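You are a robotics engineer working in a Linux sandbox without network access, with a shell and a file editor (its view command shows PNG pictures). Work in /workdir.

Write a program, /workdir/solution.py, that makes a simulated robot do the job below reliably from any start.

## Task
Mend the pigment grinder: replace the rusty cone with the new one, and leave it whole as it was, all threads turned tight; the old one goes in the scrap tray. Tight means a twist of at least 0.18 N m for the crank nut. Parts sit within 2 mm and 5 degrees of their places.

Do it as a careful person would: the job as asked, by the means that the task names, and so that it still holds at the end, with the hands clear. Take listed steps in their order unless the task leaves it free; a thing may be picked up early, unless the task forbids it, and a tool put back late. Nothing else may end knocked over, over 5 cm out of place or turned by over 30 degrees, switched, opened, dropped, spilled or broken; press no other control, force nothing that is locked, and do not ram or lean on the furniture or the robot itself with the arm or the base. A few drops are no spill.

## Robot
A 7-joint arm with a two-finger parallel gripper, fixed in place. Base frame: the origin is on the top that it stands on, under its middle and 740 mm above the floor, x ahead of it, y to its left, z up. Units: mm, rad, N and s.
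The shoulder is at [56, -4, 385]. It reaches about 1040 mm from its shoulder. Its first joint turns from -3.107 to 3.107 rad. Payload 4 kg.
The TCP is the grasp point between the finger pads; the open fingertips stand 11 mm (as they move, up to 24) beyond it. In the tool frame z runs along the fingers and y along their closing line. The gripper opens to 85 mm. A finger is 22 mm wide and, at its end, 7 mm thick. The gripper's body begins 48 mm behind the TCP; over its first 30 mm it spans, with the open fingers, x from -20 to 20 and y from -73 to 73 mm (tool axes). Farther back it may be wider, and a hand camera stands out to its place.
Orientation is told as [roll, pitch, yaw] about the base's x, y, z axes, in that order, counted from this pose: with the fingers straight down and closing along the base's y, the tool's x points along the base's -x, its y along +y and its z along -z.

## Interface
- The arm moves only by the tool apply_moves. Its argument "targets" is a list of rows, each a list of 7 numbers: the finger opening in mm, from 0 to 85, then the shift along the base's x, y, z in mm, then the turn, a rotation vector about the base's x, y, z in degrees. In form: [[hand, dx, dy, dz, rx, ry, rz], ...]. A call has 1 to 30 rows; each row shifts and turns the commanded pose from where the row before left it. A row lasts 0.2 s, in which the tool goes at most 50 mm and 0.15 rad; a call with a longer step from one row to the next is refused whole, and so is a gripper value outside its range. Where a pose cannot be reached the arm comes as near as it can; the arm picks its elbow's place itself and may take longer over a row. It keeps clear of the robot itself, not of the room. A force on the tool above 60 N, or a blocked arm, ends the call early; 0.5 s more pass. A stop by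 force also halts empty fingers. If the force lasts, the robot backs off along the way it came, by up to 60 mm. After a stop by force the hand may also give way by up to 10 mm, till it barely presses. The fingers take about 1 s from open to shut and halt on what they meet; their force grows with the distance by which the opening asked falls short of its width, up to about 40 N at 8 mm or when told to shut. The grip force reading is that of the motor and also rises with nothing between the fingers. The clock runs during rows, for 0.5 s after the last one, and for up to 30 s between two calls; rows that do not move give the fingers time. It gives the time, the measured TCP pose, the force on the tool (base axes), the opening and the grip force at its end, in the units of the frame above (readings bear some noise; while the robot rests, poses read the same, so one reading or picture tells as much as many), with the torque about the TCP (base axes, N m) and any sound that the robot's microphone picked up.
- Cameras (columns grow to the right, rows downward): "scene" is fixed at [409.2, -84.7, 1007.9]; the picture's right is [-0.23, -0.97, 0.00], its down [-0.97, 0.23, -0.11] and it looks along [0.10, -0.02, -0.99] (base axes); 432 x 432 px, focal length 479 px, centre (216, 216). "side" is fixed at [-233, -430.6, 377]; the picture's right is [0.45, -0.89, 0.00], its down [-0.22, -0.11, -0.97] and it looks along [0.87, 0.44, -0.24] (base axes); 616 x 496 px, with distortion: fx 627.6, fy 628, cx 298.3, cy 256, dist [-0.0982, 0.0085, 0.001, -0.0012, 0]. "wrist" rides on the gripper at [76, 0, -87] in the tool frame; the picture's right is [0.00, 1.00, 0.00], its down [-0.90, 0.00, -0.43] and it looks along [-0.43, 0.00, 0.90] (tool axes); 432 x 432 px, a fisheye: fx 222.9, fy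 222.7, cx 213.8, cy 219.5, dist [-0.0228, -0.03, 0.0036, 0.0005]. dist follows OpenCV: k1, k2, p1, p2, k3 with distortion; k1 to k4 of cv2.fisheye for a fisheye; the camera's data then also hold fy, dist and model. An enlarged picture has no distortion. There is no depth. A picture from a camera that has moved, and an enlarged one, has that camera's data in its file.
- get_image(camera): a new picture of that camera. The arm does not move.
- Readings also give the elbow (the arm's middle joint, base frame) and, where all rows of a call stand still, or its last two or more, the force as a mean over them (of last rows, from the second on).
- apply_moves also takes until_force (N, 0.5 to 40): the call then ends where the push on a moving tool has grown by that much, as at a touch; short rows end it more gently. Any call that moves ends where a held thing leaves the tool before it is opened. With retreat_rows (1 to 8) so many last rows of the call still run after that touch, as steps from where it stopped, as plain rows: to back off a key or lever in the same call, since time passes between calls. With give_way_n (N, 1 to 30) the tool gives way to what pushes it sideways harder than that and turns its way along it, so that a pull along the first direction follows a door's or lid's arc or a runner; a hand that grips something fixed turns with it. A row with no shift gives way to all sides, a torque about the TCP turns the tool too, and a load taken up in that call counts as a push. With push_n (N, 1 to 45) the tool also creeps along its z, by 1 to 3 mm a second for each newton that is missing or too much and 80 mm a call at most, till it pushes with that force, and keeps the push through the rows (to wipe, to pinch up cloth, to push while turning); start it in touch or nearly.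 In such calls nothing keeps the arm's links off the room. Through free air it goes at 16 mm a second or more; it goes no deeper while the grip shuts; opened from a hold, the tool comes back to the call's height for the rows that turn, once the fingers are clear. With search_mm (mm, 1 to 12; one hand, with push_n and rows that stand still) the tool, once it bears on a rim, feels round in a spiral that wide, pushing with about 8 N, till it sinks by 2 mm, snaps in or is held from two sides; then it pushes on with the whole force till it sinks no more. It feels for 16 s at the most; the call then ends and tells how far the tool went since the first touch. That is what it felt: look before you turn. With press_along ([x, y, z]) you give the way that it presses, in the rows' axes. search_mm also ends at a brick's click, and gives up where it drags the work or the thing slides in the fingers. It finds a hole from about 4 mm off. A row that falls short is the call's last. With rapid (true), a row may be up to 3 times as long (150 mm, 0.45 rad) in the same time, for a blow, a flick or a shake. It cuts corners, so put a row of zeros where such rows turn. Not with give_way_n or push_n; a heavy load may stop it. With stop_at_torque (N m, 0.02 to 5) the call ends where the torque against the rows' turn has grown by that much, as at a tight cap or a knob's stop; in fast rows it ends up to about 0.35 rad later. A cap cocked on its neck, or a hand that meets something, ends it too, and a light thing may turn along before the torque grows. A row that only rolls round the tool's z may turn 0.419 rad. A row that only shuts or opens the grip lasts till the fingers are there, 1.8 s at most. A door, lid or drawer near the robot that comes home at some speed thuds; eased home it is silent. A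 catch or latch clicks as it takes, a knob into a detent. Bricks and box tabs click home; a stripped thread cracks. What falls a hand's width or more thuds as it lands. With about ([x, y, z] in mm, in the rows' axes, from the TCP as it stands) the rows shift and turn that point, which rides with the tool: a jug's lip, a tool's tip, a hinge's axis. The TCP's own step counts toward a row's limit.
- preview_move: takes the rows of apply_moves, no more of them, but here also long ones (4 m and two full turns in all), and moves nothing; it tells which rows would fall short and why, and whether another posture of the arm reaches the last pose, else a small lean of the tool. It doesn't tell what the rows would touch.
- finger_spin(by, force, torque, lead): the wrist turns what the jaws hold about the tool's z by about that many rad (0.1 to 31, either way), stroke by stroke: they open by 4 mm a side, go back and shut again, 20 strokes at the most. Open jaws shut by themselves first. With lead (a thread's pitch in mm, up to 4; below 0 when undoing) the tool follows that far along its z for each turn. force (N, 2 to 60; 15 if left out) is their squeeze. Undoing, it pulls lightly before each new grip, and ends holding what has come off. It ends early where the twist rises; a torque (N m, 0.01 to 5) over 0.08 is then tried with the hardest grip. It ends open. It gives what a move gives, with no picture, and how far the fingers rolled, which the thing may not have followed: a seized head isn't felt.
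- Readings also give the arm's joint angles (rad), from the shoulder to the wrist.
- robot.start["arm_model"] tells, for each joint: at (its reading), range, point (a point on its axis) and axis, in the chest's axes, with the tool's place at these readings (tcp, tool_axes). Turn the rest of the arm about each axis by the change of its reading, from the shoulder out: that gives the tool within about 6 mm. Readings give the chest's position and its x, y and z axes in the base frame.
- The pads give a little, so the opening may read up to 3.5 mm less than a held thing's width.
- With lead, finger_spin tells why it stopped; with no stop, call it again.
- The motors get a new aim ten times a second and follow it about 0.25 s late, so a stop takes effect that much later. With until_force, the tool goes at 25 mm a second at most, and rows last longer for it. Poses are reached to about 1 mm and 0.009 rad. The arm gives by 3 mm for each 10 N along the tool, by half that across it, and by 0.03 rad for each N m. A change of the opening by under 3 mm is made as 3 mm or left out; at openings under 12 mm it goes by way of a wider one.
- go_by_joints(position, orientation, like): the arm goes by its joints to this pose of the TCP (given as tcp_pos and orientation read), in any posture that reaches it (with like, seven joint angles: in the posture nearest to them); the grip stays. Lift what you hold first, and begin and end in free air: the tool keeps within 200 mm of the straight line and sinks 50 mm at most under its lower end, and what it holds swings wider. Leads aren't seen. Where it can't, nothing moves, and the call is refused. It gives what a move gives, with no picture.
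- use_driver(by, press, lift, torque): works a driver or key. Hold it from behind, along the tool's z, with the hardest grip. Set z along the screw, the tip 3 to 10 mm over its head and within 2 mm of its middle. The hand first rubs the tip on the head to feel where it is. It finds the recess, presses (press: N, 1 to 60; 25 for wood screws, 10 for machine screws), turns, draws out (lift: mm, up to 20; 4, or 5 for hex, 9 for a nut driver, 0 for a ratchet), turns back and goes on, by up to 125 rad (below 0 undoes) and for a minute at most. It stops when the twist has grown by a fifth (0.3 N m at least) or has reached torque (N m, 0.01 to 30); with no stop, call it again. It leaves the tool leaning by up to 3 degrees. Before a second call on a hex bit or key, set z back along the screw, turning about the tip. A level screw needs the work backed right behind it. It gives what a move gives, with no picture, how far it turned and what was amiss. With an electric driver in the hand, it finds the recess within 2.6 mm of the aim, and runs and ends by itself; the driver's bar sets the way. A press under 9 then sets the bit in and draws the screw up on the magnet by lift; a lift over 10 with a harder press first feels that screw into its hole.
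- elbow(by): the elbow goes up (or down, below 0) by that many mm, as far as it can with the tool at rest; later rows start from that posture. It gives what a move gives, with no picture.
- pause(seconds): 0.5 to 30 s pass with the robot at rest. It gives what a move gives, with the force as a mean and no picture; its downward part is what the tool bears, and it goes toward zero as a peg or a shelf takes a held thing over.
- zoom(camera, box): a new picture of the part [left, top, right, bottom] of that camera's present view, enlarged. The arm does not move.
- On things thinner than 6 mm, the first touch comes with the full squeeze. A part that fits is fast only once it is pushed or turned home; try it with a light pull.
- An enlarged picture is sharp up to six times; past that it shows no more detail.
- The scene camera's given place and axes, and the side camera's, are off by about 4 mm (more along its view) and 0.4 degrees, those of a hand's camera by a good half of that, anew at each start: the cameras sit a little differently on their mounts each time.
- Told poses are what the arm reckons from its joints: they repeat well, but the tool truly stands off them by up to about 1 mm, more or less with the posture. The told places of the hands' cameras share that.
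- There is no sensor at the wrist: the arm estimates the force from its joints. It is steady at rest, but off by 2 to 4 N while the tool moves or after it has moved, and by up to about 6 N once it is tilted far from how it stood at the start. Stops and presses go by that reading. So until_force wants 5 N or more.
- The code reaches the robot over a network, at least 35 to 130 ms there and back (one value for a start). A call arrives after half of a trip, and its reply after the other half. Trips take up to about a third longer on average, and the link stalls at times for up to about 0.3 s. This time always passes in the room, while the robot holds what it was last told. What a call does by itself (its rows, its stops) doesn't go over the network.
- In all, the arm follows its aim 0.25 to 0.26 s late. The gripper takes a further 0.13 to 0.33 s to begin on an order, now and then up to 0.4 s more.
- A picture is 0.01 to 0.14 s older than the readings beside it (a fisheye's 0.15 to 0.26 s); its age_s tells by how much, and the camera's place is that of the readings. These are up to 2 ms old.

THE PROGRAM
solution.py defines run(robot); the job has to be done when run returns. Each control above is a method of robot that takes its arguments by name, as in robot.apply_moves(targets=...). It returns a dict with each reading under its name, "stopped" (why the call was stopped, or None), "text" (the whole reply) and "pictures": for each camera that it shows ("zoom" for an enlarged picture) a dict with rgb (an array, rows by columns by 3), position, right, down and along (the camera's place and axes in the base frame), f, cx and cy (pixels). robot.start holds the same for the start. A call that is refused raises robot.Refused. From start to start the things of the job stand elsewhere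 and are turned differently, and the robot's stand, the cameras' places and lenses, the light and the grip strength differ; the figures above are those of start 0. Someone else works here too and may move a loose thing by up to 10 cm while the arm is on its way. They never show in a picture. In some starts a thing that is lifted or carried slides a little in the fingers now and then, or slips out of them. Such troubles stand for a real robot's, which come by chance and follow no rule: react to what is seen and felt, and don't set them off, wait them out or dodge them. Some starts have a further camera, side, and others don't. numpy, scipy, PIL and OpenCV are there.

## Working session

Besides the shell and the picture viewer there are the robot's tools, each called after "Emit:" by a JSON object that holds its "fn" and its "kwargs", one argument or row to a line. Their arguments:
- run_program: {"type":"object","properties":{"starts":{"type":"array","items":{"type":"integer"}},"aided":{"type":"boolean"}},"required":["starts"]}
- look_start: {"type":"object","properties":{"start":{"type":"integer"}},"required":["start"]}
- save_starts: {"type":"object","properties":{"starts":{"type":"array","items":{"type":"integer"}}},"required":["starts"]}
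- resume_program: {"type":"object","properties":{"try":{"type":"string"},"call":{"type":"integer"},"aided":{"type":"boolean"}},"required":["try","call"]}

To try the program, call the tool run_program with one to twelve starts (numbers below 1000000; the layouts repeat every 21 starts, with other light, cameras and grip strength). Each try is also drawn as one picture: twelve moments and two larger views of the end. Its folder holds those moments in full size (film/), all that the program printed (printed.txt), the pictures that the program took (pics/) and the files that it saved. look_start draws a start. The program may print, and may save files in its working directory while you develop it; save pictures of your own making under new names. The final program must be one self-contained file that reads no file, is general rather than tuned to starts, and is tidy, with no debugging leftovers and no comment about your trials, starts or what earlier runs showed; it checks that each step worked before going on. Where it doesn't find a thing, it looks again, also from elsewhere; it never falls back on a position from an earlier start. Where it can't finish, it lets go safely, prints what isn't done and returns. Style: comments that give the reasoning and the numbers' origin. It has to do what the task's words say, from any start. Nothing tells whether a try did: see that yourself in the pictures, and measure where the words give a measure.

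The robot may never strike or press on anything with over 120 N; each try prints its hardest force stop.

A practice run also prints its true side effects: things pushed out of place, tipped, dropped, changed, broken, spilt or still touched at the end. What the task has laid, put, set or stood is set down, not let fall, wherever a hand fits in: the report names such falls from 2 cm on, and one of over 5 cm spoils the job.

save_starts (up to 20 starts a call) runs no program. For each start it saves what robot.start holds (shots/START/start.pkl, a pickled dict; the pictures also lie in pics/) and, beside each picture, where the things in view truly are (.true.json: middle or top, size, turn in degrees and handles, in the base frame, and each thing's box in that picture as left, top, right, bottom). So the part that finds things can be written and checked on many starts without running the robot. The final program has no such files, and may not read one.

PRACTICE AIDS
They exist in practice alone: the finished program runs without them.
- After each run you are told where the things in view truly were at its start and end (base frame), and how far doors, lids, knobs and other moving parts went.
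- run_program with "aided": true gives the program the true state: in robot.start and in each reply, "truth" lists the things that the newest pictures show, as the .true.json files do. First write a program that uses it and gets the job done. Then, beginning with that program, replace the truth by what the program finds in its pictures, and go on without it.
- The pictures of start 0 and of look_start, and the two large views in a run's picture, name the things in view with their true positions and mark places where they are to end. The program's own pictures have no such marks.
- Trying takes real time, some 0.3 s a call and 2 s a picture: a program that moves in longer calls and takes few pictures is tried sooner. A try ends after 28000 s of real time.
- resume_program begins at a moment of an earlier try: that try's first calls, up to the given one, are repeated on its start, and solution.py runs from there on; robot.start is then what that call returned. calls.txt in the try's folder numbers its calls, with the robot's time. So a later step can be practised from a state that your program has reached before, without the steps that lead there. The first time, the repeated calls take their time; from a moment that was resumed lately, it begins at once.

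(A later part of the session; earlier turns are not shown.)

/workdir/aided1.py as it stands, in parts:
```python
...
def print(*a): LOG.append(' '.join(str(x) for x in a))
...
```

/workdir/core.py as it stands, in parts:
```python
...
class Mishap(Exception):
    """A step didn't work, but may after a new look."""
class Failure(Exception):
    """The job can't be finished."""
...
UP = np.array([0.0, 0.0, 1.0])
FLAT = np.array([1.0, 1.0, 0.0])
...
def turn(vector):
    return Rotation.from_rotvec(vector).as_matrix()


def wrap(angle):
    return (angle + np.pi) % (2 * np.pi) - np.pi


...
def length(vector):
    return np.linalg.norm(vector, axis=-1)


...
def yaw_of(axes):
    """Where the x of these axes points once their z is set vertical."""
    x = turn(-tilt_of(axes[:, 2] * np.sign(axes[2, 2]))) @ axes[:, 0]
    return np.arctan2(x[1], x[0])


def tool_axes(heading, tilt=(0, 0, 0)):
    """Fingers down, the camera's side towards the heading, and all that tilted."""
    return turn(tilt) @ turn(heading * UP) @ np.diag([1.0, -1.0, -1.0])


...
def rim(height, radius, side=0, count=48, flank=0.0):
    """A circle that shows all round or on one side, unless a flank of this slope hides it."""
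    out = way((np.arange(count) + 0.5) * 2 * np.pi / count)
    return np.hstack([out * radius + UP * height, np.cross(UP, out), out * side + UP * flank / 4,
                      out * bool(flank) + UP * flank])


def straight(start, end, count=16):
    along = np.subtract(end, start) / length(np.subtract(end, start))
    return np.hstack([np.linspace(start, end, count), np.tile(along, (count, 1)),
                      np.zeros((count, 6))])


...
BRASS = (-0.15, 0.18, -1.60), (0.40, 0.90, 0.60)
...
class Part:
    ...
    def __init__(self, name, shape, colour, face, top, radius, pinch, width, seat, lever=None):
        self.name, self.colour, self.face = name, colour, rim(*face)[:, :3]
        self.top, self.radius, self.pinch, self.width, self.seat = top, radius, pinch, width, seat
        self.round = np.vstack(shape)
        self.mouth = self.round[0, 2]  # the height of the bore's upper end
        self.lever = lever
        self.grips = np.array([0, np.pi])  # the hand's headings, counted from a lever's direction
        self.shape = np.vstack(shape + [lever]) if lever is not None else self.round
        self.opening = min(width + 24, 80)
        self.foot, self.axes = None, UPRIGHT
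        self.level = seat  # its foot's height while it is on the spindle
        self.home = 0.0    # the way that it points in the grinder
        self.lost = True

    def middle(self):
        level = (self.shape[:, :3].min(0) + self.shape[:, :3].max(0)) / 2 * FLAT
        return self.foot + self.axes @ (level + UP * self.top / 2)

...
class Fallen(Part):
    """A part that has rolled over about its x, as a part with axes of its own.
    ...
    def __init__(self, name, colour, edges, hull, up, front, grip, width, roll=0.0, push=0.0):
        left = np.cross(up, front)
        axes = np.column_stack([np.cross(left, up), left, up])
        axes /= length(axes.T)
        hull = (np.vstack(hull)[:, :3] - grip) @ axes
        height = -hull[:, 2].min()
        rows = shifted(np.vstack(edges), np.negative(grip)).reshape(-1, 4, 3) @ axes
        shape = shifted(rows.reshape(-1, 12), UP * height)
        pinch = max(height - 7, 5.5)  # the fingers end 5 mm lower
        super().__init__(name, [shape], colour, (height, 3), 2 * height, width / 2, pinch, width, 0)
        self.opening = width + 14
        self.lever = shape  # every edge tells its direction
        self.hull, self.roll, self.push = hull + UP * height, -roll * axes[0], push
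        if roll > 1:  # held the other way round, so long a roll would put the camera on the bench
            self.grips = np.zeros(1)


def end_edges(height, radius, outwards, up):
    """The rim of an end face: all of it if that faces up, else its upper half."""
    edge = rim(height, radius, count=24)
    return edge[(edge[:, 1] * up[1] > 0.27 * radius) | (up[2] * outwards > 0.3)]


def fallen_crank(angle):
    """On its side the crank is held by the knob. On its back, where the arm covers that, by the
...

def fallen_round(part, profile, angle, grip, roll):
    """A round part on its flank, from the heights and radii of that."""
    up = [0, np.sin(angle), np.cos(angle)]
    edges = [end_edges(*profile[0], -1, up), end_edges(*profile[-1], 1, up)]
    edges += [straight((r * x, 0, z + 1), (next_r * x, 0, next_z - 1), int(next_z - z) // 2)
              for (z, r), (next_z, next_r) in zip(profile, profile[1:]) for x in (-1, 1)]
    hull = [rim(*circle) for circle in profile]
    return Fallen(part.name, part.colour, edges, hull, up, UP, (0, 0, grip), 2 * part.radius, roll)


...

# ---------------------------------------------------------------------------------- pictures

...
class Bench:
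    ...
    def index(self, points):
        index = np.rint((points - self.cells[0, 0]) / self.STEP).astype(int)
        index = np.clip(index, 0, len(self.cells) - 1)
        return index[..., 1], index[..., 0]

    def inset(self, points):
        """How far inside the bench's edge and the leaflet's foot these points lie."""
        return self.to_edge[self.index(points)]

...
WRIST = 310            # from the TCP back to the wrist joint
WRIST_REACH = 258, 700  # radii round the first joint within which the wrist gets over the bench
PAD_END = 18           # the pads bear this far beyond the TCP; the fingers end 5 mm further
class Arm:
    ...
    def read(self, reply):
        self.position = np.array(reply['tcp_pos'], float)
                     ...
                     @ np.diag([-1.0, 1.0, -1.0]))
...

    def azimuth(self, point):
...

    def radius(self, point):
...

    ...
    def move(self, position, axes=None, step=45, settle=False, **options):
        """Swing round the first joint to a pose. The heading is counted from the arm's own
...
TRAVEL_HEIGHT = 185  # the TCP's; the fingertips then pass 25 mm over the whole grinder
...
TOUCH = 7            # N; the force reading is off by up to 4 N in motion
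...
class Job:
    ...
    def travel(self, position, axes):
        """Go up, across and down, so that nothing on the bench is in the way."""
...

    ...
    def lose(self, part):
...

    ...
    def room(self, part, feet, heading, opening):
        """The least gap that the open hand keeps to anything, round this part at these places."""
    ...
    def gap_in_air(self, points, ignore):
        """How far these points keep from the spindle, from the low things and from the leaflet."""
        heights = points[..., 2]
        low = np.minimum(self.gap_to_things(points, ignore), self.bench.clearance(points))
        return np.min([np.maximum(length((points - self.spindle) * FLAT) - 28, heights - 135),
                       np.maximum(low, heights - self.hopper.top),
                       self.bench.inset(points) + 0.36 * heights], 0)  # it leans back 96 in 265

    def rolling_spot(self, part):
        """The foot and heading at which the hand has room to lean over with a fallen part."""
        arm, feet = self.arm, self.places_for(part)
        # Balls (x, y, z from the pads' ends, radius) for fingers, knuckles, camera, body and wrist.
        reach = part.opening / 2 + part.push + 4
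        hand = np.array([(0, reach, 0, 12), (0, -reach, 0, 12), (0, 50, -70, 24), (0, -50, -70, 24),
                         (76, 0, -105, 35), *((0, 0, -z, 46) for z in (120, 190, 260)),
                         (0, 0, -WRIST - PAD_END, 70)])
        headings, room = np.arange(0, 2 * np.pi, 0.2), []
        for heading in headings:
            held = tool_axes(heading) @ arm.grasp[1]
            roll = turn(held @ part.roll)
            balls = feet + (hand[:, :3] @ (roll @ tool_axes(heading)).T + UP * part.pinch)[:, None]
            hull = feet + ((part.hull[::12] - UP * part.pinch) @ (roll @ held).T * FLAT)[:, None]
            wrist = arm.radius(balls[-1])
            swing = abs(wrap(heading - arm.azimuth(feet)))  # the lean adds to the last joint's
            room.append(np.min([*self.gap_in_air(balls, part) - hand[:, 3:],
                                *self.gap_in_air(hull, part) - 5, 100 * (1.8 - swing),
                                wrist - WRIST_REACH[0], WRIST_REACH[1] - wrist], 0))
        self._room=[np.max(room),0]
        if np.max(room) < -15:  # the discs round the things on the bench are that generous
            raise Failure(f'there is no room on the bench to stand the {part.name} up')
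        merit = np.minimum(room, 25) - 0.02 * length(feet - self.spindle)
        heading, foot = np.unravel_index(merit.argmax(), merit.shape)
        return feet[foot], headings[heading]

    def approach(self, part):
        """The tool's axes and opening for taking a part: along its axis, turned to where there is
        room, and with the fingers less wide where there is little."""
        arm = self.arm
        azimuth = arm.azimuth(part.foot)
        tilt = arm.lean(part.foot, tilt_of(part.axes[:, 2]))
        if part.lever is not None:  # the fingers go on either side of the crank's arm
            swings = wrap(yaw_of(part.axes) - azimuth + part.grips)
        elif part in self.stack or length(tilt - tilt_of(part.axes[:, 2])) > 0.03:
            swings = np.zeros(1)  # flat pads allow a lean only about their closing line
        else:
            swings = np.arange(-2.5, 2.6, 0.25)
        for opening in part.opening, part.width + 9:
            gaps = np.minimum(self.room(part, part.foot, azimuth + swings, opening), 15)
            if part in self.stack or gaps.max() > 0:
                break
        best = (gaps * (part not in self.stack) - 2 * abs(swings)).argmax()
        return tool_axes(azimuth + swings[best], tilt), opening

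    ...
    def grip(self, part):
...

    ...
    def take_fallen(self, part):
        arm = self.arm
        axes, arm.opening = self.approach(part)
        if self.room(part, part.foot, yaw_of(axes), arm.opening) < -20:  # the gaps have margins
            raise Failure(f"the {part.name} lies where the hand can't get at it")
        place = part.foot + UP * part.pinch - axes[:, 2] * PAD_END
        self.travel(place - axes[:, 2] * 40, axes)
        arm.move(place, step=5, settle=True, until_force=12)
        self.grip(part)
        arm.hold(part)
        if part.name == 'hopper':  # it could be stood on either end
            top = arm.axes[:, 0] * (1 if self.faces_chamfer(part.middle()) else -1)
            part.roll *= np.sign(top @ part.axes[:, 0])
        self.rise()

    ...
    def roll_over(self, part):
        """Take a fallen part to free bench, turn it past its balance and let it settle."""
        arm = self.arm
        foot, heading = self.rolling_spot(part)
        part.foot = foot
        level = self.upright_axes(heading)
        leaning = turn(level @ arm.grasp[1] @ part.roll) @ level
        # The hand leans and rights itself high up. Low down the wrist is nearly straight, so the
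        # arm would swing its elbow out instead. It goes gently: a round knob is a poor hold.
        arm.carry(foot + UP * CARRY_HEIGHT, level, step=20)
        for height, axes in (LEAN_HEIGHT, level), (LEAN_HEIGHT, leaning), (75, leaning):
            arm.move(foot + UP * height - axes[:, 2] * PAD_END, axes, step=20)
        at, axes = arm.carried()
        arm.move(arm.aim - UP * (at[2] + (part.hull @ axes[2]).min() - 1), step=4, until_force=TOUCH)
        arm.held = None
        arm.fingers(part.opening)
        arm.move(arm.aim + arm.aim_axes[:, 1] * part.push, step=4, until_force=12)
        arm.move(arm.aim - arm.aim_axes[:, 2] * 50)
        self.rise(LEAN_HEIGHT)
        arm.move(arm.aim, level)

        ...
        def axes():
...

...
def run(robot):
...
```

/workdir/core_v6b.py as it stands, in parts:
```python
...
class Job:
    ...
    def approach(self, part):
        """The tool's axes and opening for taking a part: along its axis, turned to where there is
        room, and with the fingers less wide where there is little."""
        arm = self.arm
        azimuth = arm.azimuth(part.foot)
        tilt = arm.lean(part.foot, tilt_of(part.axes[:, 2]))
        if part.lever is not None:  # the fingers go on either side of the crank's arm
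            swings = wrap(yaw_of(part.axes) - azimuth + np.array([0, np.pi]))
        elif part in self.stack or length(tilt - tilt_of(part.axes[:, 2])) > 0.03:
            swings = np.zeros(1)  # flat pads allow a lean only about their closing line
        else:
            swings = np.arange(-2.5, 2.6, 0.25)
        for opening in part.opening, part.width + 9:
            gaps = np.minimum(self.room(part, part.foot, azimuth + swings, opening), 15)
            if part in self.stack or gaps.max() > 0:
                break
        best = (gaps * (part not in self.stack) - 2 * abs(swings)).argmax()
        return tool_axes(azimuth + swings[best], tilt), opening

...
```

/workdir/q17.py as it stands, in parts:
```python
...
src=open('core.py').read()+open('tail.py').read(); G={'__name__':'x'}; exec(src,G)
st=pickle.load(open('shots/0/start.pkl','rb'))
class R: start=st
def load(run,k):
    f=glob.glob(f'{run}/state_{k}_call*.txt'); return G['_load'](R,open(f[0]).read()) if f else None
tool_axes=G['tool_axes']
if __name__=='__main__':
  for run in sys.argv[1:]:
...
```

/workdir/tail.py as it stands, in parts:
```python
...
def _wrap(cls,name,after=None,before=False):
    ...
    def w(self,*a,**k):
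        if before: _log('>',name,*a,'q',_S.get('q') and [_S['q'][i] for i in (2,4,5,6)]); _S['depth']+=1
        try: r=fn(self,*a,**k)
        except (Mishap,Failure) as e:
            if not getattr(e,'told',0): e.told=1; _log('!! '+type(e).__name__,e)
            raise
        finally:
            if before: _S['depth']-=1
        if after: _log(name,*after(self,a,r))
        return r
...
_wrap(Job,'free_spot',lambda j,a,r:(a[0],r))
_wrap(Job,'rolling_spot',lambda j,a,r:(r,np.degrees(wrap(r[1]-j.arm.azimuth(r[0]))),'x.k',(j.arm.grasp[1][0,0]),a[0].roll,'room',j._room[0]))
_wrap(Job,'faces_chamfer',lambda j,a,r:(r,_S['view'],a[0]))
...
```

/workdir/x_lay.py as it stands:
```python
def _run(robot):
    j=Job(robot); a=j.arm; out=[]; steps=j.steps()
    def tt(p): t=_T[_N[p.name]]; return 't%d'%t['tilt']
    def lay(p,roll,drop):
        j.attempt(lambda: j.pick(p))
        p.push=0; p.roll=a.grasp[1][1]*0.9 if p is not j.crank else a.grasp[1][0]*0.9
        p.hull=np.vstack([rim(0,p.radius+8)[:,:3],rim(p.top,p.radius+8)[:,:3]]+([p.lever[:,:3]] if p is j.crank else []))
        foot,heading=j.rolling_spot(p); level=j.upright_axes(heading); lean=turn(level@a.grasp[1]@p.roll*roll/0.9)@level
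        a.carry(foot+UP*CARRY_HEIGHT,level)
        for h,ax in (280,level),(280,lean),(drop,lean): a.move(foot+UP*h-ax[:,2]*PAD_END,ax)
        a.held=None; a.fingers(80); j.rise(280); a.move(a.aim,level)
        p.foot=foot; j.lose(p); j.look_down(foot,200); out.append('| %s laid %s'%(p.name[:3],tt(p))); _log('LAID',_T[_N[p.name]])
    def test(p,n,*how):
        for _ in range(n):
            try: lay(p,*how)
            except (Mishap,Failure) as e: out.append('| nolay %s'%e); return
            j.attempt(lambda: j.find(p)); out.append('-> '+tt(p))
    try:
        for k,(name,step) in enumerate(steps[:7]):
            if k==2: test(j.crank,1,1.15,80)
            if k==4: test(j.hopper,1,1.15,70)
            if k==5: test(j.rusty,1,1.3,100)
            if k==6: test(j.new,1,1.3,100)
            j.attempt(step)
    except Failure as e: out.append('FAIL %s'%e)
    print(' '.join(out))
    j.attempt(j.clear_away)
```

```bash
cd /workdir && cp core.py core_v7a.py && python - <<'EOF'
s=open('core.py').read()
def rep(a,b):
    global s
    assert s.count(a)==1,(s.count(a),a)
    s=s.replace(a,b)
rep("""        self.grips = np.array([0, np.pi])  # the hand's headings, counted from a lever's direction
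""","")
rep("""        if roll > 1:  # held the other way round, so long a roll would put the camera on the bench
            self.grips = np.zeros(1)
""","")
rep("wrap(yaw_of(part.axes) - azimuth + part.grips)","wrap(yaw_of(part.axes) - azimuth + np.array([0, np.pi]))")
a=s.index("def fallen_round("); b=s.index("# ---------------------------------------------------------------------------------- pictures")
s=s[:a]+'''def fallen_hopper():
    """On its side the hopper is held across its middle."""
    up = [0, 1, 0]
    edges = [end_edges(0, 28, -1, up), end_edges(44, 28, 1, up)]
    edges += [straight((x, 0, 1), (x, 0, 43), 22) for x in (-28, 28)]
    return Fallen('hopper', BRASS, edges, [rim(0, 28), rim(44, 28)], up, UP, (0, 0, 22), 56, 0.85)


def fallen_poses(part):
    """How else a part may lie. Each roll takes its weight some 10 degrees past the balance."""
    if part.name == 'crank':  # 1.44 is its side; at the other angles it leans on something
        angles = np.outer([1.05, 1.44, 1.85, 2.25], [-1, 1]).ravel()
        return [fallen_crank(angle) for angle in (np.pi, *angles)]
    return [fallen_hopper()] if part.name == 'hopper' else []  # the others are squat


'''+s[b:]
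rep("""        if self.room(part, part.foot, yaw_of(axes), arm.opening) < -20:  # the gaps have margins
            raise Failure(f"the {part.name} lies where the hand can't get at it")
        place = part.foot + UP * part.pinch - axes[:, 2] * PAD_END
        self.travel(place - axes[:, 2] * 40, axes)
        arm.move(place, step=5, settle=True, until_force=12)
        self.grip(part)
""","""        place = part.foot + UP * part.pinch - axes[:, 2] * PAD_END
        self.travel(place - axes[:, 2] * TRAVEL_HEIGHT, axes)
        # It may lie close to something, so the whole way down ends at a touch.
        if not arm.move(place, step=5, settle=True, until_force=12):
            arm.move(arm.aim - axes[:, 2] * 30)
            raise Mishap(f"the hand can't get at the {part.name}")
        self.grip(part)
""")
open('core.py','w').write(s)
EOF
grep -n "until_force=12" core.py; nproc; sed -n 1,60p runs/043*/log.txt | head -5; ls runs | tail -30
```

```text
1176:                arrived = arm.move(place, step=5, settle=True, until_force=12)
1270:        if not arm.move(place, step=5, settle=True, until_force=12):
1308:        arm.move(arm.aim + arm.aim_axes[:, 1] * part.push, step=4, until_force=12)
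1400:            arm.carry(foot + 6 * UP, step=5, until_force=12)
1452:        arm.move(self.spindle + UP * (nut.level + nut.pinch + PAD_END), step=5, until_force=12)
2
    0 > survey q None
    1  > find_grinder <generator object Job.grinder_guesses at 0x7f4d10b7c500> q (0.11 -0.04 1.17 -2.35)
    8   sight_grinder True v1 0.62 0.97 [460.5 -146.2 0.0] err[1.5 -0.2 -0.0]
   26  calibrate (31.00 31.00 31.00) [0.5 1.7 -1.8] [-0.3 -1.0 0.5] [459.4 -146.1 0.0] err[0.4 -0.1 -0.0]
   32  sight_base R(0.0,0.0,y31.5) 31.00
027_start72
027_start73
028_start43
029_start43
030_start43
031_start43
032_start46
033_start0
034_start13
035_start0
036_start13
037_start0
038_start0
039_start20
039_start43
039_start69
040_start69
041_start1
041_start12
041_start2
041_start4
041_start7
041_start9
042_start0
043_start1
043_start12
043_start2
043_start4
043_start7
043_start9
```

```bash
cd /workdir && python - <<'EOF'
s=open('core.py').read()
def rep(a,b):
    global s
    assert s.count(a)==1,(s.count(a),a)
    s=s.replace(a,b)
rep("""        if not arm.move(place, step=5, settle=True, until_force=12):
            arm.move(arm.aim - axes[:, 2] * 30)
            raise Mishap(f"the hand can't get at the {part.name}")
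""","""        arm.move(place, step=5, settle=True, until_force=12)
        if length(arm.position - place) > 6:
            arm.move(arm.aim - axes[:, 2] * 30)
            raise Mishap(f"the hand can't get at the {part.name}")
""")
rep("""        self._room=[np.max(room),0]
""","")
open('core.py','w').write(s)
t=open('tail.py').read()
t=t.replace(",'room',j._room[0]))","))")
open('tail.py','w').write(t)
EOF
grep -n "MOVED grinder leaflet" -B8 runs/043*/log.txt | cut -c1-230 | head -70; python - <<'EOF'
import json
for k in (0,1,2,4,7,9,12):
    d=json.load(open(__import__('glob').glob(f'/workdir/shots/{k}/*scene*.true.json')[0] if __import__('glob').glob(f'/workdir/shots/{k}/*scene*.true.json') else __import__('glob').glob(f'/workdir/shots/{k}/pics/*scene*.true.json')[0]))
    d=d if isinstance(d,list) else d.get('things',d)
    print(k,[(t['name'][:12],t.get('centre'),t.get('yaw')) for t in d if 'leaflet' in t['name'] or 'pigment' in t['name']])
EOF
```

```text
runs/043_start12/log.txt-189-  846   hold rusty cone [0.1 0.2 31.4] gap 38.20
runs/043_start12/log.txt-190-  848   .c340 7  (108.50 619.30 185.30) F (0.00 0.60 -0.70) tz -0.12 gap 38.20 hardest press of base, trunk or arm so far: 55 N
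runs/043_start12/log.txt-191-  848  > roll_over rusty cone q (-0.61 0.55 1.19 1.57)
runs/043_start12/log.txt-192-  848   rolling_spot ([302.4 618.7 0.0] 6.20) -73.37 x.k 1.00 [-0.0 -1.1 -0.0] room -11.11
runs/043_start12/log.txt-193-  855   .c341 25  (302.70 619.10 182.40) F (-1.30 1.60 0.00) tz -0.16 gap 38.20 hardest press of base, trunk or arm so far: 55 N
runs/043_start12/log.txt-194-  857   .c342 6  (302.80 619.40 299.50) F (0.20 0.50 -1.20) tz -0.04 gap 38.20 hardest press of base, trunk or arm so far: 55 N
runs/043_start12/log.txt-195-  860   .c343 8  (286.30 621.40 289.70) F (-2.00 1.20 -1.20) tz -0.15 gap 38.20 hardest press of base, trunk or arm so far: 55 N
runs/043_start12/log.txt-196-  862   .c344 11  (287.20 620.80 84.50) F (-2.70 1.00 0.80) tz 0.07 gap 38.20 hardest press of base, trunk or arm so far: 55 N
runs/043_start12/log.txt:197:  865   !! MOVED grinder leaflet (-31.00 448.00 133.00) 89.00 -> (-34.00 449.00 133.00) 90.00 0
runs/043_start12/log.txt-198-  865   .c345 16 until_f=7 (287.30 621.10 56.40) F (0.50 1.20 1.50) tz -0.09 gap 38.20 the wrist leant on something, up to 9 N | hardest press of base, trunk or arm so far: 55 N
runs/043_start12/log.txt-199-  866   !! MOVED rusty cone (306.00 620.00 59.00) -84.00 -> (329.00 645.00 15.00) -46.00 110
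runs/043_start12/log.txt-200-  866   .c346 1  (286.20 620.90 56.30) F (-0.50 1.10 1.90) tz -0.09 gap 53.60 hardest press of base, trunk or arm so far: 55 N
runs/043_start12/log.txt-201-  867   .c347 1 until_f=12 (286.20 621.00 56.40) F (-0.40 1.10 2.00) tz -0.08 gap 53.60 hardest press of base, trunk or arm so far: 55 N
runs/043_start12/log.txt:202:  869   !! MOVED grinder leaflet (-34.00 449.00 133.00) 90.00 -> (-50.00 453.00 133.00) 94.00 0
--
runs/043_start4/log.txt-40-  217 > find crank q None
runs/043_start4/log.txt-41-  217  > find_on_spindle crank q None
runs/043_start4/log.txt-42-  224   measure crank False v26 0.23 [461.5 -89.8 111.6] R(27.6,17.8,y49.2) err[4.7 -111.4 111.6] ttilt 0 tyaw -5.0
runs/043_start4/log.txt-43-  234  measure crank True v29 0.86 [456.0 20.7 0.5] R(0.0,0.0,y-4.9) err[-0.8 -0.8 0.5] ttilt 0 tyaw -5.0
runs/043_start4/log.txt-44-  234 > park crank q None
runs/043_start4/log.txt-45-  239  sight crank True v30 0.90 [456.2 20.6 0.5] R(0.0,0.0,y-4.9) err[-0.6 -1.0 0.5] ttilt 0 tyaw -5.0
runs/043_start4/log.txt-46-  242  .c150 8 until_f=12 (454.80 21.80 59.80) F (-0.90 1.00 0.90) tz -0.10 gap 30.90 
runs/043_start4/log.txt-47-  242  sight crank True v31 0.90 [456.2 20.6 0.5] R(0.0,0.0,y-5.0) err[-0.6 -0.9 0.5] ttilt 0 tyaw -5.0
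runs/043_start4/log.txt:48:  244  !! MOVED grinder leaflet (410.00 132.00 133.00) 0.00 -> (410.00 136.00 133.00) 0.00 0
runs/043_start4/log.txt-49-  244  .c152 9 until_f=12 (454.70 21.80 42.20) F (-1.00 1.10 -1.00) tz -0.08 gap 30.90 
runs/043_start4/log.txt-50-  244  sight crank True v32 0.84 [456.5 20.4 0.5] R(0.0,0.0,y-5.0) err[-0.3 -1.2 0.5] ttilt 0 tyaw -5.0
runs/043_start4/log.txt-51-  245  !! Mishap the crank isn't where it was
runs/043_start4/log.txt-52-  245 > park crank q (-0.30 0.78 0.44 -0.93)
runs/043_start4/log.txt-53-  249  sight crank True v33 0.91 [456.1 20.5 0.5] R(0.0,0.0,y-4.8) err[-0.7 -1.0 0.5] ttilt 0 tyaw -5.0
runs/043_start4/log.txt-54-  252  .c159 8 until_f=12 (455.70 20.60 59.70) F (-1.40 2.20 -0.40) tz -0.10 gap 30.90 
runs/043_start4/log.txt-55-  252  sight crank True v34 0.91 [456.2 20.4 0.5] R(0.0,0.0,y-4.8) err[-0.6 -1.2 0.5] ttilt 0 tyaw -5.0
runs/043_start4/log.txt:56:  254  !! MOVED grinder leaflet (410.00 136.00 133.00) 0.00 -> (409.00 141.00 133.00) 1.00 0
0 [('pigment grin', [435.0, -20.0, 65.0], -11.0)]
1 [('pigment grin', [459.0, -146.0, 65.0], 31.0)]
2 [('pigment grin', [236.0, 490.0, 65.0], 128.0), ('grinder leaf', [-32.0, 460.0, 133.0], 90.0)]
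4 [('pigment grin', [467.0, -96.0, 65.0], 20.0)]
7 [('pigment grin', [487.0, -92.0, 65.0], -20.0)]
9 [('pigment grin', [353.0, 379.0, 65.0], 50.0), ('grinder leaf', [143.0, 476.0, 133.0], 45.0)]
12 [('pigment grin', [224.0, 481.0, 65.0], 135.0)]
```

```bash
cd /workdir && cat > q18.py <<'EOF'
import glob,pickle,sys,numpy as np
base=open('core.py').read().replace("        if np.max(room) < -15:","        self._room=np.max(room)\n        if np.max(room) < -15:")
strict=base.replace("self.bench.inset(points) + 0.36 * heights], 0)","self.bench.inset(points) + 0.36 * np.minimum(heights, 150)], 0)")
strict2=base.replace("self.bench.inset(points) + 0.36 * heights], 0)","self.bench.inset(points) + 0.36 * heights * (heights < 190)], 0)")
Gs=[]
for src in base,strict,strict2:
    G={'__name__':'x'}; exec(src+open('tail.py').read(),G); Gs.append(G)
st=pickle.load(open('shots/0/start.pkl','rb'))
class R: start=st
def one(run):
    row=[]
    for name,k in (('crank',3),('hopper',5),('hopper',7),('crank',9)):
        r=[]
        for G in Gs:
            f=glob.glob(f'{run}/state_{k}_call*.txt')
            if not f: continue
            j=G['_load'](R,open(f[0]).read())
            p=getattr(j,name); j.lose(p); f=G['fallen_poses'](p)[3 if name=='crank' else 0]; q=[]
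            for g in (0,np.pi):
                j.arm.grasp=(np.zeros(3),G['tool_axes'](g).T); j._room=-99
                try: j.rolling_spot(f)
                except G['Failure']: pass
                q.append(j._room)
            r.append('%d'%min(q))
        row.append('%s %s'%(name[:3],','.join(r)))
    return run[5:]+' '+' | '.join(row)
if __name__=='__main__':
    from multiprocessing import Pool
    for l in Pool(2).imap(one,sys.argv[1:]): print(l,flush=True)
EOF
ls -d runs/021_* runs/022_* | tr '\n' ' '; time timeout 560 python q18.py runs/021_*
```

```text
runs/021_start24 runs/021_start26 runs/021_start27 runs/021_start28 runs/021_start29 runs/021_start32 runs/021_start33 runs/021_start34 runs/021_start37 runs/021_start38 runs/021_start39 runs/021_start40 runs/022_start42 runs/022_start43 runs/022_start46 runs/022_start48 runs/022_start51 runs/022_start52 runs/022_start54 runs/022_start55 runs/022_start56 runs/022_start57 runs/022_start60 runs/022_start61 021_start24 cra 0,0,-3 | hop 0,0,-2 | hop 0,0,-1 | cra 7,7,-3
021_start26 cra 27,24,13 | hop 0,0,0 | hop 0,0,0 | cra 27,24,13
021_start27 cra 1,1,0 | hop 2,0,0 | hop 2,0,0 | cra 1,1,1
021_start28 cra 1,1,1 | hop 0,0,0 | hop 1,0,0 | cra 6,6,0
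021_start29 cra 3,3,0 | hop 0,0,0 | hop 16,16,12 | cra 45,35,11
021_start32 cra 20,15,14 | hop 5,0,0 | hop 5,0,0 | cra 20,15,14
021_start33 cra 6,6,-4 | hop 0,0,0 | hop 36,27,13 | cra 45,33,11
021_start34 cra -1,-1,-5 | hop 0,0,0 | hop 39,26,14 | cra 44,33,13
021_start37 cra 12,9,6 | hop 6,3,1 | hop 36,31,12 | cra 46,38,17
021_start38 cra 12,12,12 | hop 10,4,3 | hop 9,3,3 | cra 28,25,13
021_start39 cra 11,10,5 | hop 1,0,0 | hop 1,1,1 | cra 11,11,5
021_start40 cra 5,5,-3 | hop 0,0,0 | hop 6,5,5 | cra 40,32,10
real	2m14.039s
user	4m21.749s
sys	0m0.294s
```

```bash
cd /workdir && python - <<'EOF'
s=open('core.py').read()
def rep(a,b):
    global s
    assert s.count(a)==1,(s.count(a),a)
    s=s.replace(a,b)
a=s.index("        # Balls (x, y, z from the pads' ends"); b=s.index("        if np.max(room) < -15:")
s=s[:a]+'''        # Balls (x, y, z from the pads' ends, radius) for the fingers, knuckles, camera and body.
        reach = part.opening / 2 + part.push + 4
        hand = np.array([(0, reach, 0, 12), (0, -reach, 0, 12), (0, 50, -70, 24), (0, -50, -70, 24),
                         (76, 0, -105, 35), *((0, 0, -z, 46) for z in (120, 190, 260))])
        headings, room = np.arange(0, 2 * np.pi, 0.2), []
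        for heading in headings:
            held = tool_axes(heading) @ arm.grasp[1]
            roll = turn(held @ part.roll)
            axes = roll @ tool_axes(heading)
            balls = feet + (hand[:, :3] @ axes.T + UP * part.pinch)[:, None]
            hull = feet + ((part.hull[::12] - UP * part.pinch) @ (roll @ held).T * FLAT)[:, None]
            wrist = feet - axes[:, 2] * (WRIST + PAD_END)
            swing = abs(wrap(heading - arm.azimuth(feet)))  # the lean adds to the last joint's
            room.append(np.min([*self.gap_in_air(balls, part) - hand[:, 3:],
                                *self.gap_in_air(hull, part) - 5, 100 * (1.8 - swing),
                                self.bench.inset(wrist) - 70,  # with the forearm's end
                                arm.radius(wrist) - WRIST_REACH[0],
                                WRIST_REACH[1] - arm.radius(wrist)], 0))
'''+s[b:]
rep("""        arm.move(arm.aim - UP * (at[2] + (part.hull @ axes[2]).min() - 1), step=4, until_force=TOUCH)
""","""        lowest = at[2] + (part.hull @ axes[2]).min()
        arm.move(arm.aim - UP * (lowest - 1), step=4, until_force=TOUCH)
""")
open('core.py','w').write(s)
x=open('x_lay.py').read()
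x=x.replace("            if k==5: test(j.rusty,1,1.3,100)\n            if k==6: test(j.new,1,1.3,100)\n","").replace("steps[:7]","steps[:5]")
open('x_lay.py','w').write(x)
EOF
awk 'length>100{print FILENAME": "FNR}' core.py; python smoke.py; python -m pyflakes core.py 2>/dev/null; cat core.py tail.py x_lay.py > solution.py
```

```text
rusty cone 54 46 [433. 414.   0.]
new cone 32 46 [433. 414.   0.]
hopper 54 80 [445. 396.   0.]
cover 54 46 [445. 396.   0.]
crank 90 46 [445. 384.   0.]
nut 57 37 [433. 414.   0.]
```

Emit:
{"fn": "run_program", "kwargs": {
  "starts": [3,5,8,12,15,18],
  "aided": true
}}

```text
start 3: the program ran to its end; ended at 537 s after 279 calls; force stops 0; side effects: none; picture: runs/044_start3/film.png
truly, at the start (base frame, mm): pigment grinder middle [466.0, -44.0, 65.0], turned 47.0 degrees; new cone middle [296.0, -29.0, 22.0], turned 173.0 degrees; grinder hopper middle [466.0, -44.0, 68.0], turned 47.0 degrees; hopper cover middle [466.0, -44.0, 95.0], turned 47.0 degrees; grinder crank middle [486.0, -23.0, 121.0], turned 47.0 degrees; crank nut middle [466.0, -44.0, 128.0], turned 47.0 degrees; scrap top [707.0, -1.0, 4.0], turned -4.0 degrees; etching paper middle [310.0, 420.0, 110.0], its own corners [[405.0, 345.0, 110.0], [405.0, 495.0, 110.0], [215.0, 495.0, 110.0], [215.0, 345.0, 110.0]], 100% lying open; grinder leaflet middle [466.0, 179.0, 133.0], turned 0.0 degrees; etching paper middle [310.0, 610.0, 110.0], its own corners [[405.0, 535.0, 110.0], [405.0, 685.0, 110.0], [215.0, 685.0, 110.0], [215.0, 535.0, 110.0]], 100% lying open
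truly, at the end (base frame, mm): pigment grinder middle [466.0, -44.0, 65.0], turned 47.0 degrees; new cone middle [296.0, -29.0, 22.0], turned 173.0 degrees; grinder hopper middle [587.0, -99.0, 22.0], turned 83.0 degrees; hopper cover middle [574.0, 16.0, 11.0], turned 56.0 degrees; grinder crank middle [692.0, -140.0, 15.0], turned -12.0 degrees; crank nut middle [358.0, -134.0, 9.0], turned 48.0 degrees; rusty cone middle [466.0, -44.0, 63.0], turned 47.0 degrees; scrap top [707.0, -1.0, 4.0], turned -4.0 degrees; scrap tray middle [707.0, -1.0, 13.0], turned -4.0 degrees; grinder leaflet middle [466.0, 179.0, 133.0], turned 0.0 degrees
| cra laid t11 -> t11 | hop laid t90 -> t0
mishaps: ['the hopper had fallen over'] False

start 5: the program ran to its end; ended at 900 s after 265 calls; force stops 0; side effects: none; picture: runs/044_start5/film.png
truly, at the start (base frame, mm): pigment grinder middle [392.0, -70.0, 65.0], turned 33.0 degrees; new cone middle [250.0, 22.0, 25.0], turned -2.0 degrees; grinder hopper middle [392.0, -70.0, 68.0], turned 33.0 degrees; hopper cover middle [392.0, -70.0, 95.0], turned 33.0 degrees; grinder crank middle [417.0, -54.0, 121.0], turned 33.0 degrees; crank nut middle [392.0, -70.0, 128.0], turned 33.0 degrees; scrap top [734.0, -2.0, 4.0], turned -2.0 degrees; etching paper middle [310.0, 420.0, 110.0], its own corners [[405.0, 345.0, 110.0], [405.0, 495.0, 110.0], [215.0, 495.0, 110.0], [215.0, 345.0, 110.0]], 100% lying open; grinder leaflet middle [460.0, 182.0, 133.0], turned 0.0 degrees; etching paper middle [310.0, 610.0, 110.0], its own corners [[405.0, 535.0, 110.0], [405.0, 685.0, 110.0], [215.0, 685.0, 110.0], [215.0, 535.0, 110.0]], 100% lying open
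truly, at the end (base frame, mm): pigment grinder middle [392.0, -70.0, 65.0], turned 33.0 degrees; new cone middle [250.0, 22.0, 25.0], turned -2.0 degrees; grinder hopper middle [392.0, -70.0, 68.0], turned 33.0 degrees; hopper cover middle [392.0, -70.0, 95.0], turned 33.0 degrees; grinder crank middle [450.0, -32.0, 11.0], turned 116.0 degrees; crank nut middle [541.0, 3.0, 9.0], turned 63.0 degrees; scrap top [734.0, -2.0, 4.0], turned -2.0 degrees; proof book middle [10.0, 440.0, 120.0], turned 98.0 degrees
truly, parts that move: paper table etching paper drawer slides from 0 (shut) to 381 (open) mm: 0 at the start, 0 to 0 on the way, 0 at the end
| cra laid t84 FAIL the crank is nowhere to be seen in a way that it can be taken
mishaps: ["the hand can't get at the crank"] False

start 8: the program ran to its end; ended at 591 s after 198 calls; force stops 0; side effects: none; picture: runs/044_start8/film.png
truly, at the start (base frame, mm): pigment grinder middle [182.0, 524.0, 65.0], turned 91.0 degrees; new cone middle [158.0, 236.0, 25.0], turned 81.0 degrees; grinder hopper middle [182.0, 524.0, 68.0], turned 91.0 degrees; hopper cover middle [182.0, 524.0, 95.0], turned 91.0 degrees; grinder crank middle [181.0, 553.0, 121.0], turned 91.0 degrees; crank nut middle [182.0, 524.0, 128.0], turned 91.0 degrees; scrap top [154.0, 719.0, 4.0], turned 94.0 degrees; etching paper middle [-270.0, 310.0, 110.0], its own corners [[-195.0, 405.0, 110.0], [-345.0, 405.0, 110.0], [-345.0, 215.0, 110.0], [-195.0, 215.0, 110.0]], 100% lying open; grinder leaflet middle [-32.0, 460.0, 133.0], turned 90.0 degrees; etching paper middle [-460.0, 310.0, 110.0], its own corners [[-385.0, 405.0, 110.0], [-535.0, 405.0, 110.0], [-535.0, 215.0, 110.0], [-385.0, 215.0, 110.0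]], 100% lying open
truly, at the end (base frame, mm): pigment grinder middle [182.0, 524.0, 65.0], turned 91.0 degrees; new cone middle [158.0, 236.0, 25.0], turned 81.0 degrees; grinder hopper middle [182.0, 524.0, 68.0], turned 92.0 degrees; hopper cover middle [182.0, 524.0, 95.0], turned 92.0 degrees; grinder crank middle [188.0, 467.0, 36.0], turned -116.0 degrees; crank nut middle [276.0, 617.0, 9.0], turned 103.0 degrees; scrap top [154.0, 719.0, 4.0], turned 94.0 degrees; grinder leaflet middle [-32.0, 460.0, 133.0], turned 90.0 degrees; scrap tray middle [154.0, 719.0, 13.0], turned 94.0 degrees
| cra laid t95 FAIL the crank is nowhere to be seen in a way that it can be taken
mishaps: [] False

start 12: the program ran to its end; ended at 986 s after 323 calls; force stops 0; side effects: none; picture: runs/044_start12/film.png
truly, at the start (base frame, mm): pigment grinder middle [224.0, 481.0, 65.0], turned 135.0 degrees; new cone middle [177.0, 274.0, 23.0], turned -125.0 degrees; grinder hopper middle [224.0, 481.0, 68.0], turned 135.0 degrees; hopper cover middle [224.0, 481.0, 95.0], turned 135.0 degrees; grinder crank middle [203.0, 502.0, 121.0], turned 135.0 degrees; crank nut middle [224.0, 481.0, 128.0], turned 135.0 degrees; scrap top [154.0, 738.0, 4.0], turned 79.0 degrees; letter r block middle [282.0, 200.0, 12.0], turned 76.0 degrees; spares board middle [136.0, 227.0, 9.0], turned 95.0 degrees
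truly, at the end (base frame, mm): pigment grinder middle [224.0, 481.0, 65.0], turned 135.0 degrees; new cone middle [177.0, 274.0, 23.0], turned -125.0 degrees; grinder hopper middle [224.0, 481.0, 68.0], turned 135.0 degrees; hopper cover middle [224.0, 481.0, 95.0], turned 135.0 degrees; grinder crank middle [188.0, 706.0, 12.0], turned -82.0 degrees; crank nut middle [269.0, 348.0, 9.0], turned 141.0 degrees; scrap top [156.0, 745.0, 4.0], turned 80.0 degrees; scrap tray middle [156.0, 745.0, 13.0], turned 80.0 degrees; grinder leaflet middle [-31.0, 450.0, 133.0], turned 89.0 degrees
| cra laid t165 FAIL the hand can't get at the crank
mishaps: ["the hand can't get at the crank", "the hand can't get at the crank", "the hand can't get at the crank", "the hand can't get at the crank", "the hand can't get at the crank", "the hand can't get at the crank"] False

start 15: the program ran to its end; ended at 314 s after 218 calls; force stops 0; side effects: none; picture: runs/044_start15/film.png
truly, at the start (base frame, mm): pigment grinder middle [432.0, -17.0, 65.0], turned -4.0 degrees; new cone middle [245.0, 53.0, 25.0], turned 6.0 degrees; grinder hopper middle [432.0, -17.0, 68.0], turned -4.0 degrees; hopper cover middle [432.0, -17.0, 95.0], turned -4.0 degrees; grinder crank middle [461.0, -19.0, 121.0], turned -4.0 degrees; crank nut middle [432.0, -17.0, 128.0], turned -4.0 degrees; scrap top [614.0, 41.0, 4.0], turned -6.0 degrees; grinder leaflet middle [410.0, 232.0, 133.0], turned 0.0 degrees; scrap tray middle [614.0, 41.0, 13.0], turned -6.0 degrees; spares board middle [201.0, 39.0, 9.0], turned -14.0 degrees
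truly, at the end (base frame, mm): pigment grinder middle [432.0, -17.0, 65.0], turned -4.0 degrees; new cone middle [245.0, 53.0, 25.0], turned 6.0 degrees; grinder hopper middle [432.0, -16.0, 68.0], turned -2.0 degrees; hopper cover middle [432.0, -17.0, 95.0], turned -2.0 degrees; grinder crank middle [523.0, -11.0, 15.0], turned -131.0 degrees; crank nut middle [689.0, 175.0, 9.0], turned 110.0 degrees; scrap top [613.0, 40.0, 4.0], turned -6.0 degrees; scrap tray middle [613.0, 40.0, 13.0], turned -6.0 degrees; grinder leaflet middle [410.0, 232.0, 133.0], turned 0.0 degrees; spares board middle [201.0, 39.0, 9.0], turned -14.0 degrees
truly, parts that move: white flat box right back ear turns from 90 (shut) to 0 (open) degrees: 0 at the start, 0 to 0 on the way, 0 at the end; white flat box right side turns from 90 (shut) to 0 (open) degrees: 0 at the start, 0 to 0 on the way, 0 at the end; white flat box right front ear turns from 90 (shut) to 0 (open) degrees: -0 at the start, -0 to -0 on the way, -0 at the end; watercolour tin lid turns from 0 (shut) to 112 (open) degrees: 112 at the start, 112 to 112 on the way, 112 at the end
| cra laid t0 -> t0 FAIL the crank isn't where it was
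mishaps: ['the nut slipped out of the fingers', "the crank isn't where it was", "the crank isn't where it was", "the crank isn't where it was", "the crank isn't where it was", "the crank isn't where it was"] False

start 18: the program ran to its end; ended at 522 s after 195 calls; force stops 0; side effects: hm crank on the floor; picture: runs/044_start18/film.png
truly, at the start (base frame, mm): pigment grinder middle [434.0, -77.0, 65.0], turned 47.0 degrees; new cone middle [302.0, -12.0, 25.0], turned 44.0 degrees; grinder hopper middle [434.0, -77.0, 68.0], turned 47.0 degrees; hopper cover middle [434.0, -77.0, 95.0], turned 47.0 degrees; grinder crank middle [454.0, -56.0, 121.0], turned 47.0 degrees; crank nut middle [434.0, -77.0, 128.0], turned 47.0 degrees; scrap top [716.0, 11.0, 4.0], turned -6.0 degrees
truly, at the end (base frame, mm): pigment grinder middle [434.0, -77.0, 65.0], turned 47.0 degrees; new cone middle [302.0, -12.0, 25.0], turned 44.0 degrees; grinder hopper middle [434.0, -77.0, 68.0], turned 47.0 degrees; hopper cover middle [434.0, -77.0, 95.0], turned 47.0 degrees; grinder crank middle [888.0, 416.0, -725.0], turned -23.0 degrees; crank nut middle [570.0, 8.0, 9.0], turned 75.0 degrees; scrap top [716.0, 11.0, 4.0], turned -6.0 degrees; grinder leaflet middle [399.0, 181.0, 133.0], turned 2.0 degrees; etching paper middle [310.0, 420.0, 110.0], its own corners [[405.0, 345.0, 110.0], [405.0, 495.0, 110.0], [215.0, 495.0, 110.0], [215.0, 345.0, 110.0]], 100% lying open
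truly, parts that move: white flat box right side turns from 90 (shut) to 0 (open) degrees: 0 at the start, 0 to 0 on the way, 0 at the end; white flat box right back ear turns from 90 (shut) to 0 (open) degrees: 0 at the start, 0 to 0 on the way, 0 at the end; white flat box right front ear turns from 90 (shut) to 0 (open) degrees: -0 at the start, -0 to -0 on the way, -0 at the end; white flat box right lid wing turns from 90 (shut) to 0 (open) degrees: 0 at the start, 0 to 0 on the way, 0 at the end; watercolour tin lid turns from 0 (shut) to 112 (open) degrees: 112 at the start, 112 to 112 on the way, 112 at the end
| cra laid t0 FAIL the crank is nowhere to be seen in a way that it can be taken
mishaps: [] False
```

```bash
cd /workdir && cp core_v5.py solution.py; grep -n "LAID" -A32 runs/044_start15/log.txt | cut -c1-210; echo; grep -n "LAID" -A16 runs/044_start5/log.txt | cut -c1-210;  echo; grep -n "LAID" -A16 runs/044_start12/log.txt | cut -c1-210; echo;  grep -n "LAID" -B8 -A3 runs/044_start18/log.txt | cut -c1-210
```

```text
54:  237 LAID {'name': 'grinder crank', 'centre': [523.0, -11.0, 15.0], 'size': [81.0, 23.0, 30.0], 'yaw': -132.0, 'tilt': 0, 'foot_top_z': [0.0, 30.0]}
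55-  237 > find crank q None
56-  237  > find_on_spindle crank q None
57-  244   measure crank False v33 0.14 [433.0 -15.3 99.3] R(0.0,0.0,y148.5) err[-109.6 -26.1 99.3] ttilt 0 tyaw -132.0
58-  256  measure crank True v36 0.84 [542.2 12.2 1.1] R(0.0,0.0,y-131.6) err[-0.4 1.4 1.1] ttilt 0 tyaw -132.0
59-  256 > park crank q None
60-  261  sight crank True v37 0.79 [542.2 12.5 1.1] R(0.0,0.0,y-131.8) err[-0.4 1.7 1.1] ttilt 0 tyaw -132.0
61-  264  .c168 8 until_f=12 (543.50 12.40 56.20) F (0.20 1.20 0.90) tz -0.02 gap 31.20 
62-  264  sight crank True v38 0.76 [542.2 12.3 1.1] R(0.0,0.0,y-131.9) err[-0.4 1.5 1.1] ttilt 0 tyaw -132.0
63-  265  .c170 9 until_f=12 (543.60 12.30 48.80) F (-1.40 1.00 3.20) tz -0.04 gap 31.20 
64-  265  sight crank True v39 0.76 [542.2 12.4 1.1] R(0.0,0.0,y-131.9) err[-0.4 1.6 1.1] ttilt 0 tyaw -132.0
65-  266  !! Mishap the crank isn't where it was
66-  266 > park crank q (0.02 -0.02 0.53 0.84)
67-  270  sight crank True v40 0.76 [542.0 12.7 1.1] R(0.0,0.0,y-130.8) err[-0.6 1.9 1.1] ttilt 0 tyaw -132.0
68-  273  .c177 8 until_f=12 (541.40 12.50 59.50) F (-0.90 -0.80 0.50) tz -0.01 gap 31.20 
69-  273  sight crank True v41 0.76 [542.3 12.5 1.1] R(0.0,0.0,y-131.8) err[-0.3 1.7 1.1] ttilt 0 tyaw -132.0
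70-  275  .c179 9 until_f=12 (542.50 11.90 49.00) F (-1.30 0.30 0.40) tz 0.00 gap 31.20 
71-  275  sight crank True v42 0.75 [542.3 11.8 1.1] R(0.0,0.0,y-131.8) err[-0.3 1.0 1.1] ttilt 0 tyaw -132.0
72-  276  !! Mishap the crank isn't where it was
73-  276 > park crank q (-0.00 0.00 0.54 0.82)
74-  279  sight crank True v43 0.77 [541.9 12.3 1.1] R(0.0,0.0,y-130.9) err[-0.7 1.6 1.1] ttilt 0 tyaw -132.0
75-  282  .c186 8 until_f=12 (541.00 12.80 59.70) F (-2.00 0.30 0.50) tz 0.05 gap 31.20 
76-  282  sight crank True v44 0.76 [542.2 12.3 1.1] R(0.0,0.0,y-130.8) err[-0.4 1.6 1.1] ttilt 0 tyaw -132.0
77-  284  .c188 9 until_f=12 (541.50 12.50 48.70) F (-2.50 0.70 1.30) tz -0.01 gap 31.20 
78-  284  sight crank True v45 0.72 [542.6 12.5 1.1] R(0.0,0.0,y-130.8) err[-0.0 1.7 1.1] ttilt 0 tyaw -132.0
79-  285  !! Mishap the crank isn't where it was
80-  285 > park crank q (-0.02 0.02 0.54 0.79)
81-  289  sight crank True v46 0.78 [542.0 12.5 1.1] R(0.0,0.0,y-131.9) err[-0.6 1.8 1.1] ttilt 0 tyaw -132.0
82-  291  .c195 8 until_f=12 (541.30 13.10 59.30) F (-1.30 -0.10 1.50) tz 0.07 gap 31.20 
83-  291  sight crank True v47 0.74 [542.3 12.4 1.1] R(0.0,0.0,y-130.9) err[-0.3 1.7 1.1] ttilt 0 tyaw -132.0
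84-  293  .c197 9 until_f=12 (544.20 11.70 48.30) F (-1.00 1.40 2.20) tz -0.02 gap 31.50 
85-  293  sight crank True v48 0.72 [541.0 12.7 1.1] R(0.0,0.0,y-130.7) err[-1.2 1.6 1.1] ttilt 0 tyaw -131.0
86-  294  !! Mishap the crank isn't where it was

38:  224 LAID {'name': 'grinder crank', 'centre': [450.0, -32.0, 11.0], 'size': [81.0, 23.0, 30.0], 'yaw': 116.0, 'tilt': 84, 'foot_top_z': [-5.0, 27.0]}
39-  224 > find crank q None
40-  384  .c161 22  (-11.80 249.60 340.00) F (0.90 -0.30 -0.80) tz -0.02 gap 80.50 out of reach, approached as far as the arm can: row 4 (row 4: the arm would meet the robot's body; short by 35
41-  404  fallen  v24 0.69 ([428.8 -8.1 0.0] R(0.0,0.0,y-154.8) [0.0 -0.8 -0.1] 5.50) ((450.00 -32.00 11.00) 84)
42-  414  fallen  v43 0.65 ([427.5 -8.7 0.0] R(0.0,0.0,y-153.8) [0.0 -0.8 -0.1] 5.50) ((450.00 -32.00 11.00) 84)
43-  414  > take_fallen crank q None
44-  429   .c171 30 until_f=12 (428.00 -9.20 58.00) F (1.10 -2.20 2.50) tz -0.12 gap 26.00 
45-  431   .c172 9 until_f=12 (428.00 -9.30 35.70) F (0.00 -0.60 1.50) tz 0.12 gap 26.00 
46-  432   !! Mishap the hand can't get at the crank
47-  432 > find crank q (0.14 -0.45 0.24 0.93)
48-  432  > find_on_spindle crank q (0.14 -0.45 0.24 0.93)
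49-  439   measure crank False v46 0.21 [391.8 -70.3 110.0] R(0.0,0.0,y44.8) err[-71.1 -12.0 114.0] ttilt 84 tyaw 116.0
50-  639  .c218 22  (-147.90 236.40 339.90) F (-0.80 -1.60 -1.10) tz -0.01 gap 26.00 out of reach, approached as far as the arm can: row 15 (row 15: the arm would meet the robot's body; short by 
51-  639  fallen  v47 0.74 ([428.4 -8.2 0.0] R(0.0,0.0,y-154.7) [0.0 -0.8 -0.1] 5.50) ((450.00 -32.00 11.00) 84)
52-  659  .c220 21  (-91.40 277.80 339.80) F (-0.70 0.00 1.60) tz 0.02 gap 26.00 out of reach, approached as far as the arm can: row 2 (row 2: the arm would meet the robot's body; short by 9.
53-  659  fallen  v65 None None ((450.00 -32.00 11.00) 84)
54-  659  fallen  v48 None None ((450.00 -32.00 11.00) 84)

38:  222 LAID {'name': 'grinder crank', 'centre': [180.0, 695.0, 13.0], 'size': [81.0, 23.0, 30.0], 'yaw': -78.0, 'tilt': 165, 'foot_top_z': [-13.0, 38.0]}
39-  222 > find crank q None
40-  323  fallen  v24 0.89 ([182.7 697.0 0.0] R(0.0,0.0,y-77.6) [-0.0 -0.0 -0.0] 14.21) ((180.00 695.00 13.00) 165)
41-  338  fallen  v36 0.89 ([182.3 696.7 0.0] R(0.0,0.0,y-77.6) [-0.0 -0.0 -0.0] 14.21) ((180.00 695.00 13.00) 165)
42-  338  > take_fallen crank q None
43-  340   .c157 3  (179.60 683.40 338.90) F (-0.70 -1.60 1.00) tz -0.24 gap 20.50 out of reach, approached as far as the arm can: row 3 (row 3: joint 4 at its end (1 is at the shoulder); short
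44-  349   .c159 30 until_f=12 (181.20 695.00 67.20) F (-1.00 -1.10 1.70) tz 0.10 gap 20.50 
45-  351   .c160 9 until_f=12 (181.30 696.40 50.50) F (-0.20 1.80 3.50) tz -0.12 gap 20.50 
46-  352   !! Mishap the hand can't get at the crank
47-  352 > find crank q (-0.20 0.21 1.19 0.27)
48-  354  .c162 6  (180.60 693.00 317.10) F (0.70 -0.20 -0.60) tz -0.25 gap 20.50 out of reach, approached as far as the arm can: row 6 (row 6: joint 4 at its end (1 is at the shoulder); short
49-  449  fallen  v37 0.90 ([182.6 699.2 0.0] R(0.0,0.0,y-76.9) [-0.0 -0.0 -0.0] 14.21) ((181.00 697.00 13.00) 165)
50-  461  fallen  v48 0.87 ([182.8 699.4 0.0] R(0.0,0.0,y-77.5) [-0.0 -0.0 -0.0] 14.21) ((181.00 697.00 13.00) 165)
51-  461  > take_fallen crank q None
52-  464   .c188 4  (180.40 686.00 339.40) F (-1.30 -1.30 0.40) tz -0.07 gap 20.50 out of reach, approached as far as the arm can: row 4 (row 4: joint 4 at its end (1 is at the shoulder); short
53-  472   .c190 30 until_f=12 (181.50 698.90 66.70) F (-0.70 -0.60 2.10) tz -0.17 gap 20.50 
54-  475   !! MOVED grinder crank (181.00 697.00 13.00) -78.00 -> (183.00 700.00 12.00) -77.00 166

32-  195 sight crank True v21 0.58 [434.0 -76.5 106.0] R(0.0,0.0,y47.8) err[0.0 -0.0 3.0] ttilt 3 tyaw 47.0
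33-  197 sight crank True v22 0.56 [434.1 -76.4 106.0] R(0.0,0.0,y47.9) err[0.1 0.0 3.0] ttilt 3 tyaw 47.0
34-  197 hold crank [0.2 -0.3 25.0] gap 22.40
35-  199 .c118 6 until_f=15 (434.30 -76.00 159.40) F (-1.70 -3.60 0.90) tz 0.01 gap 22.40 
36-  200 rolling_spot ([680.1 241.1 0.0] 0.20) -9.77 x.k 1.00 [0.9 -0.0 0.0]
37-  211 !! MOVED grinder crank (710.00 241.00 82.00) 14.00 -> (1017.00 427.00 -675.00) 174.00 95
38-  211 .c124 1  (682.80 225.10 85.80) F (3.60 -0.60 2.40) tz 0.72 gap 80.50 heard: thud, thud
39-  213 !! MOVED grinder crank (1017.00 427.00 -675.00) 174.00 -> (888.00 416.00 -725.00) -23.00 0
40:  219 LAID {'name': 'grinder crank', 'centre': [888.0, 416.0, -725.0], 'size': [81.0, 23.0, 30.0], 'yaw': -23.0, 'tilt': 0, 'foot_top_z': [-740.0, -710.0]}
41-  219 > find crank q None
42-  335  fallen  v24 None None ((888.00 416.00 -725.00) 0)
43-  335  fallen  v25 None None ((888.00 416.00 -725.00) 0)
```

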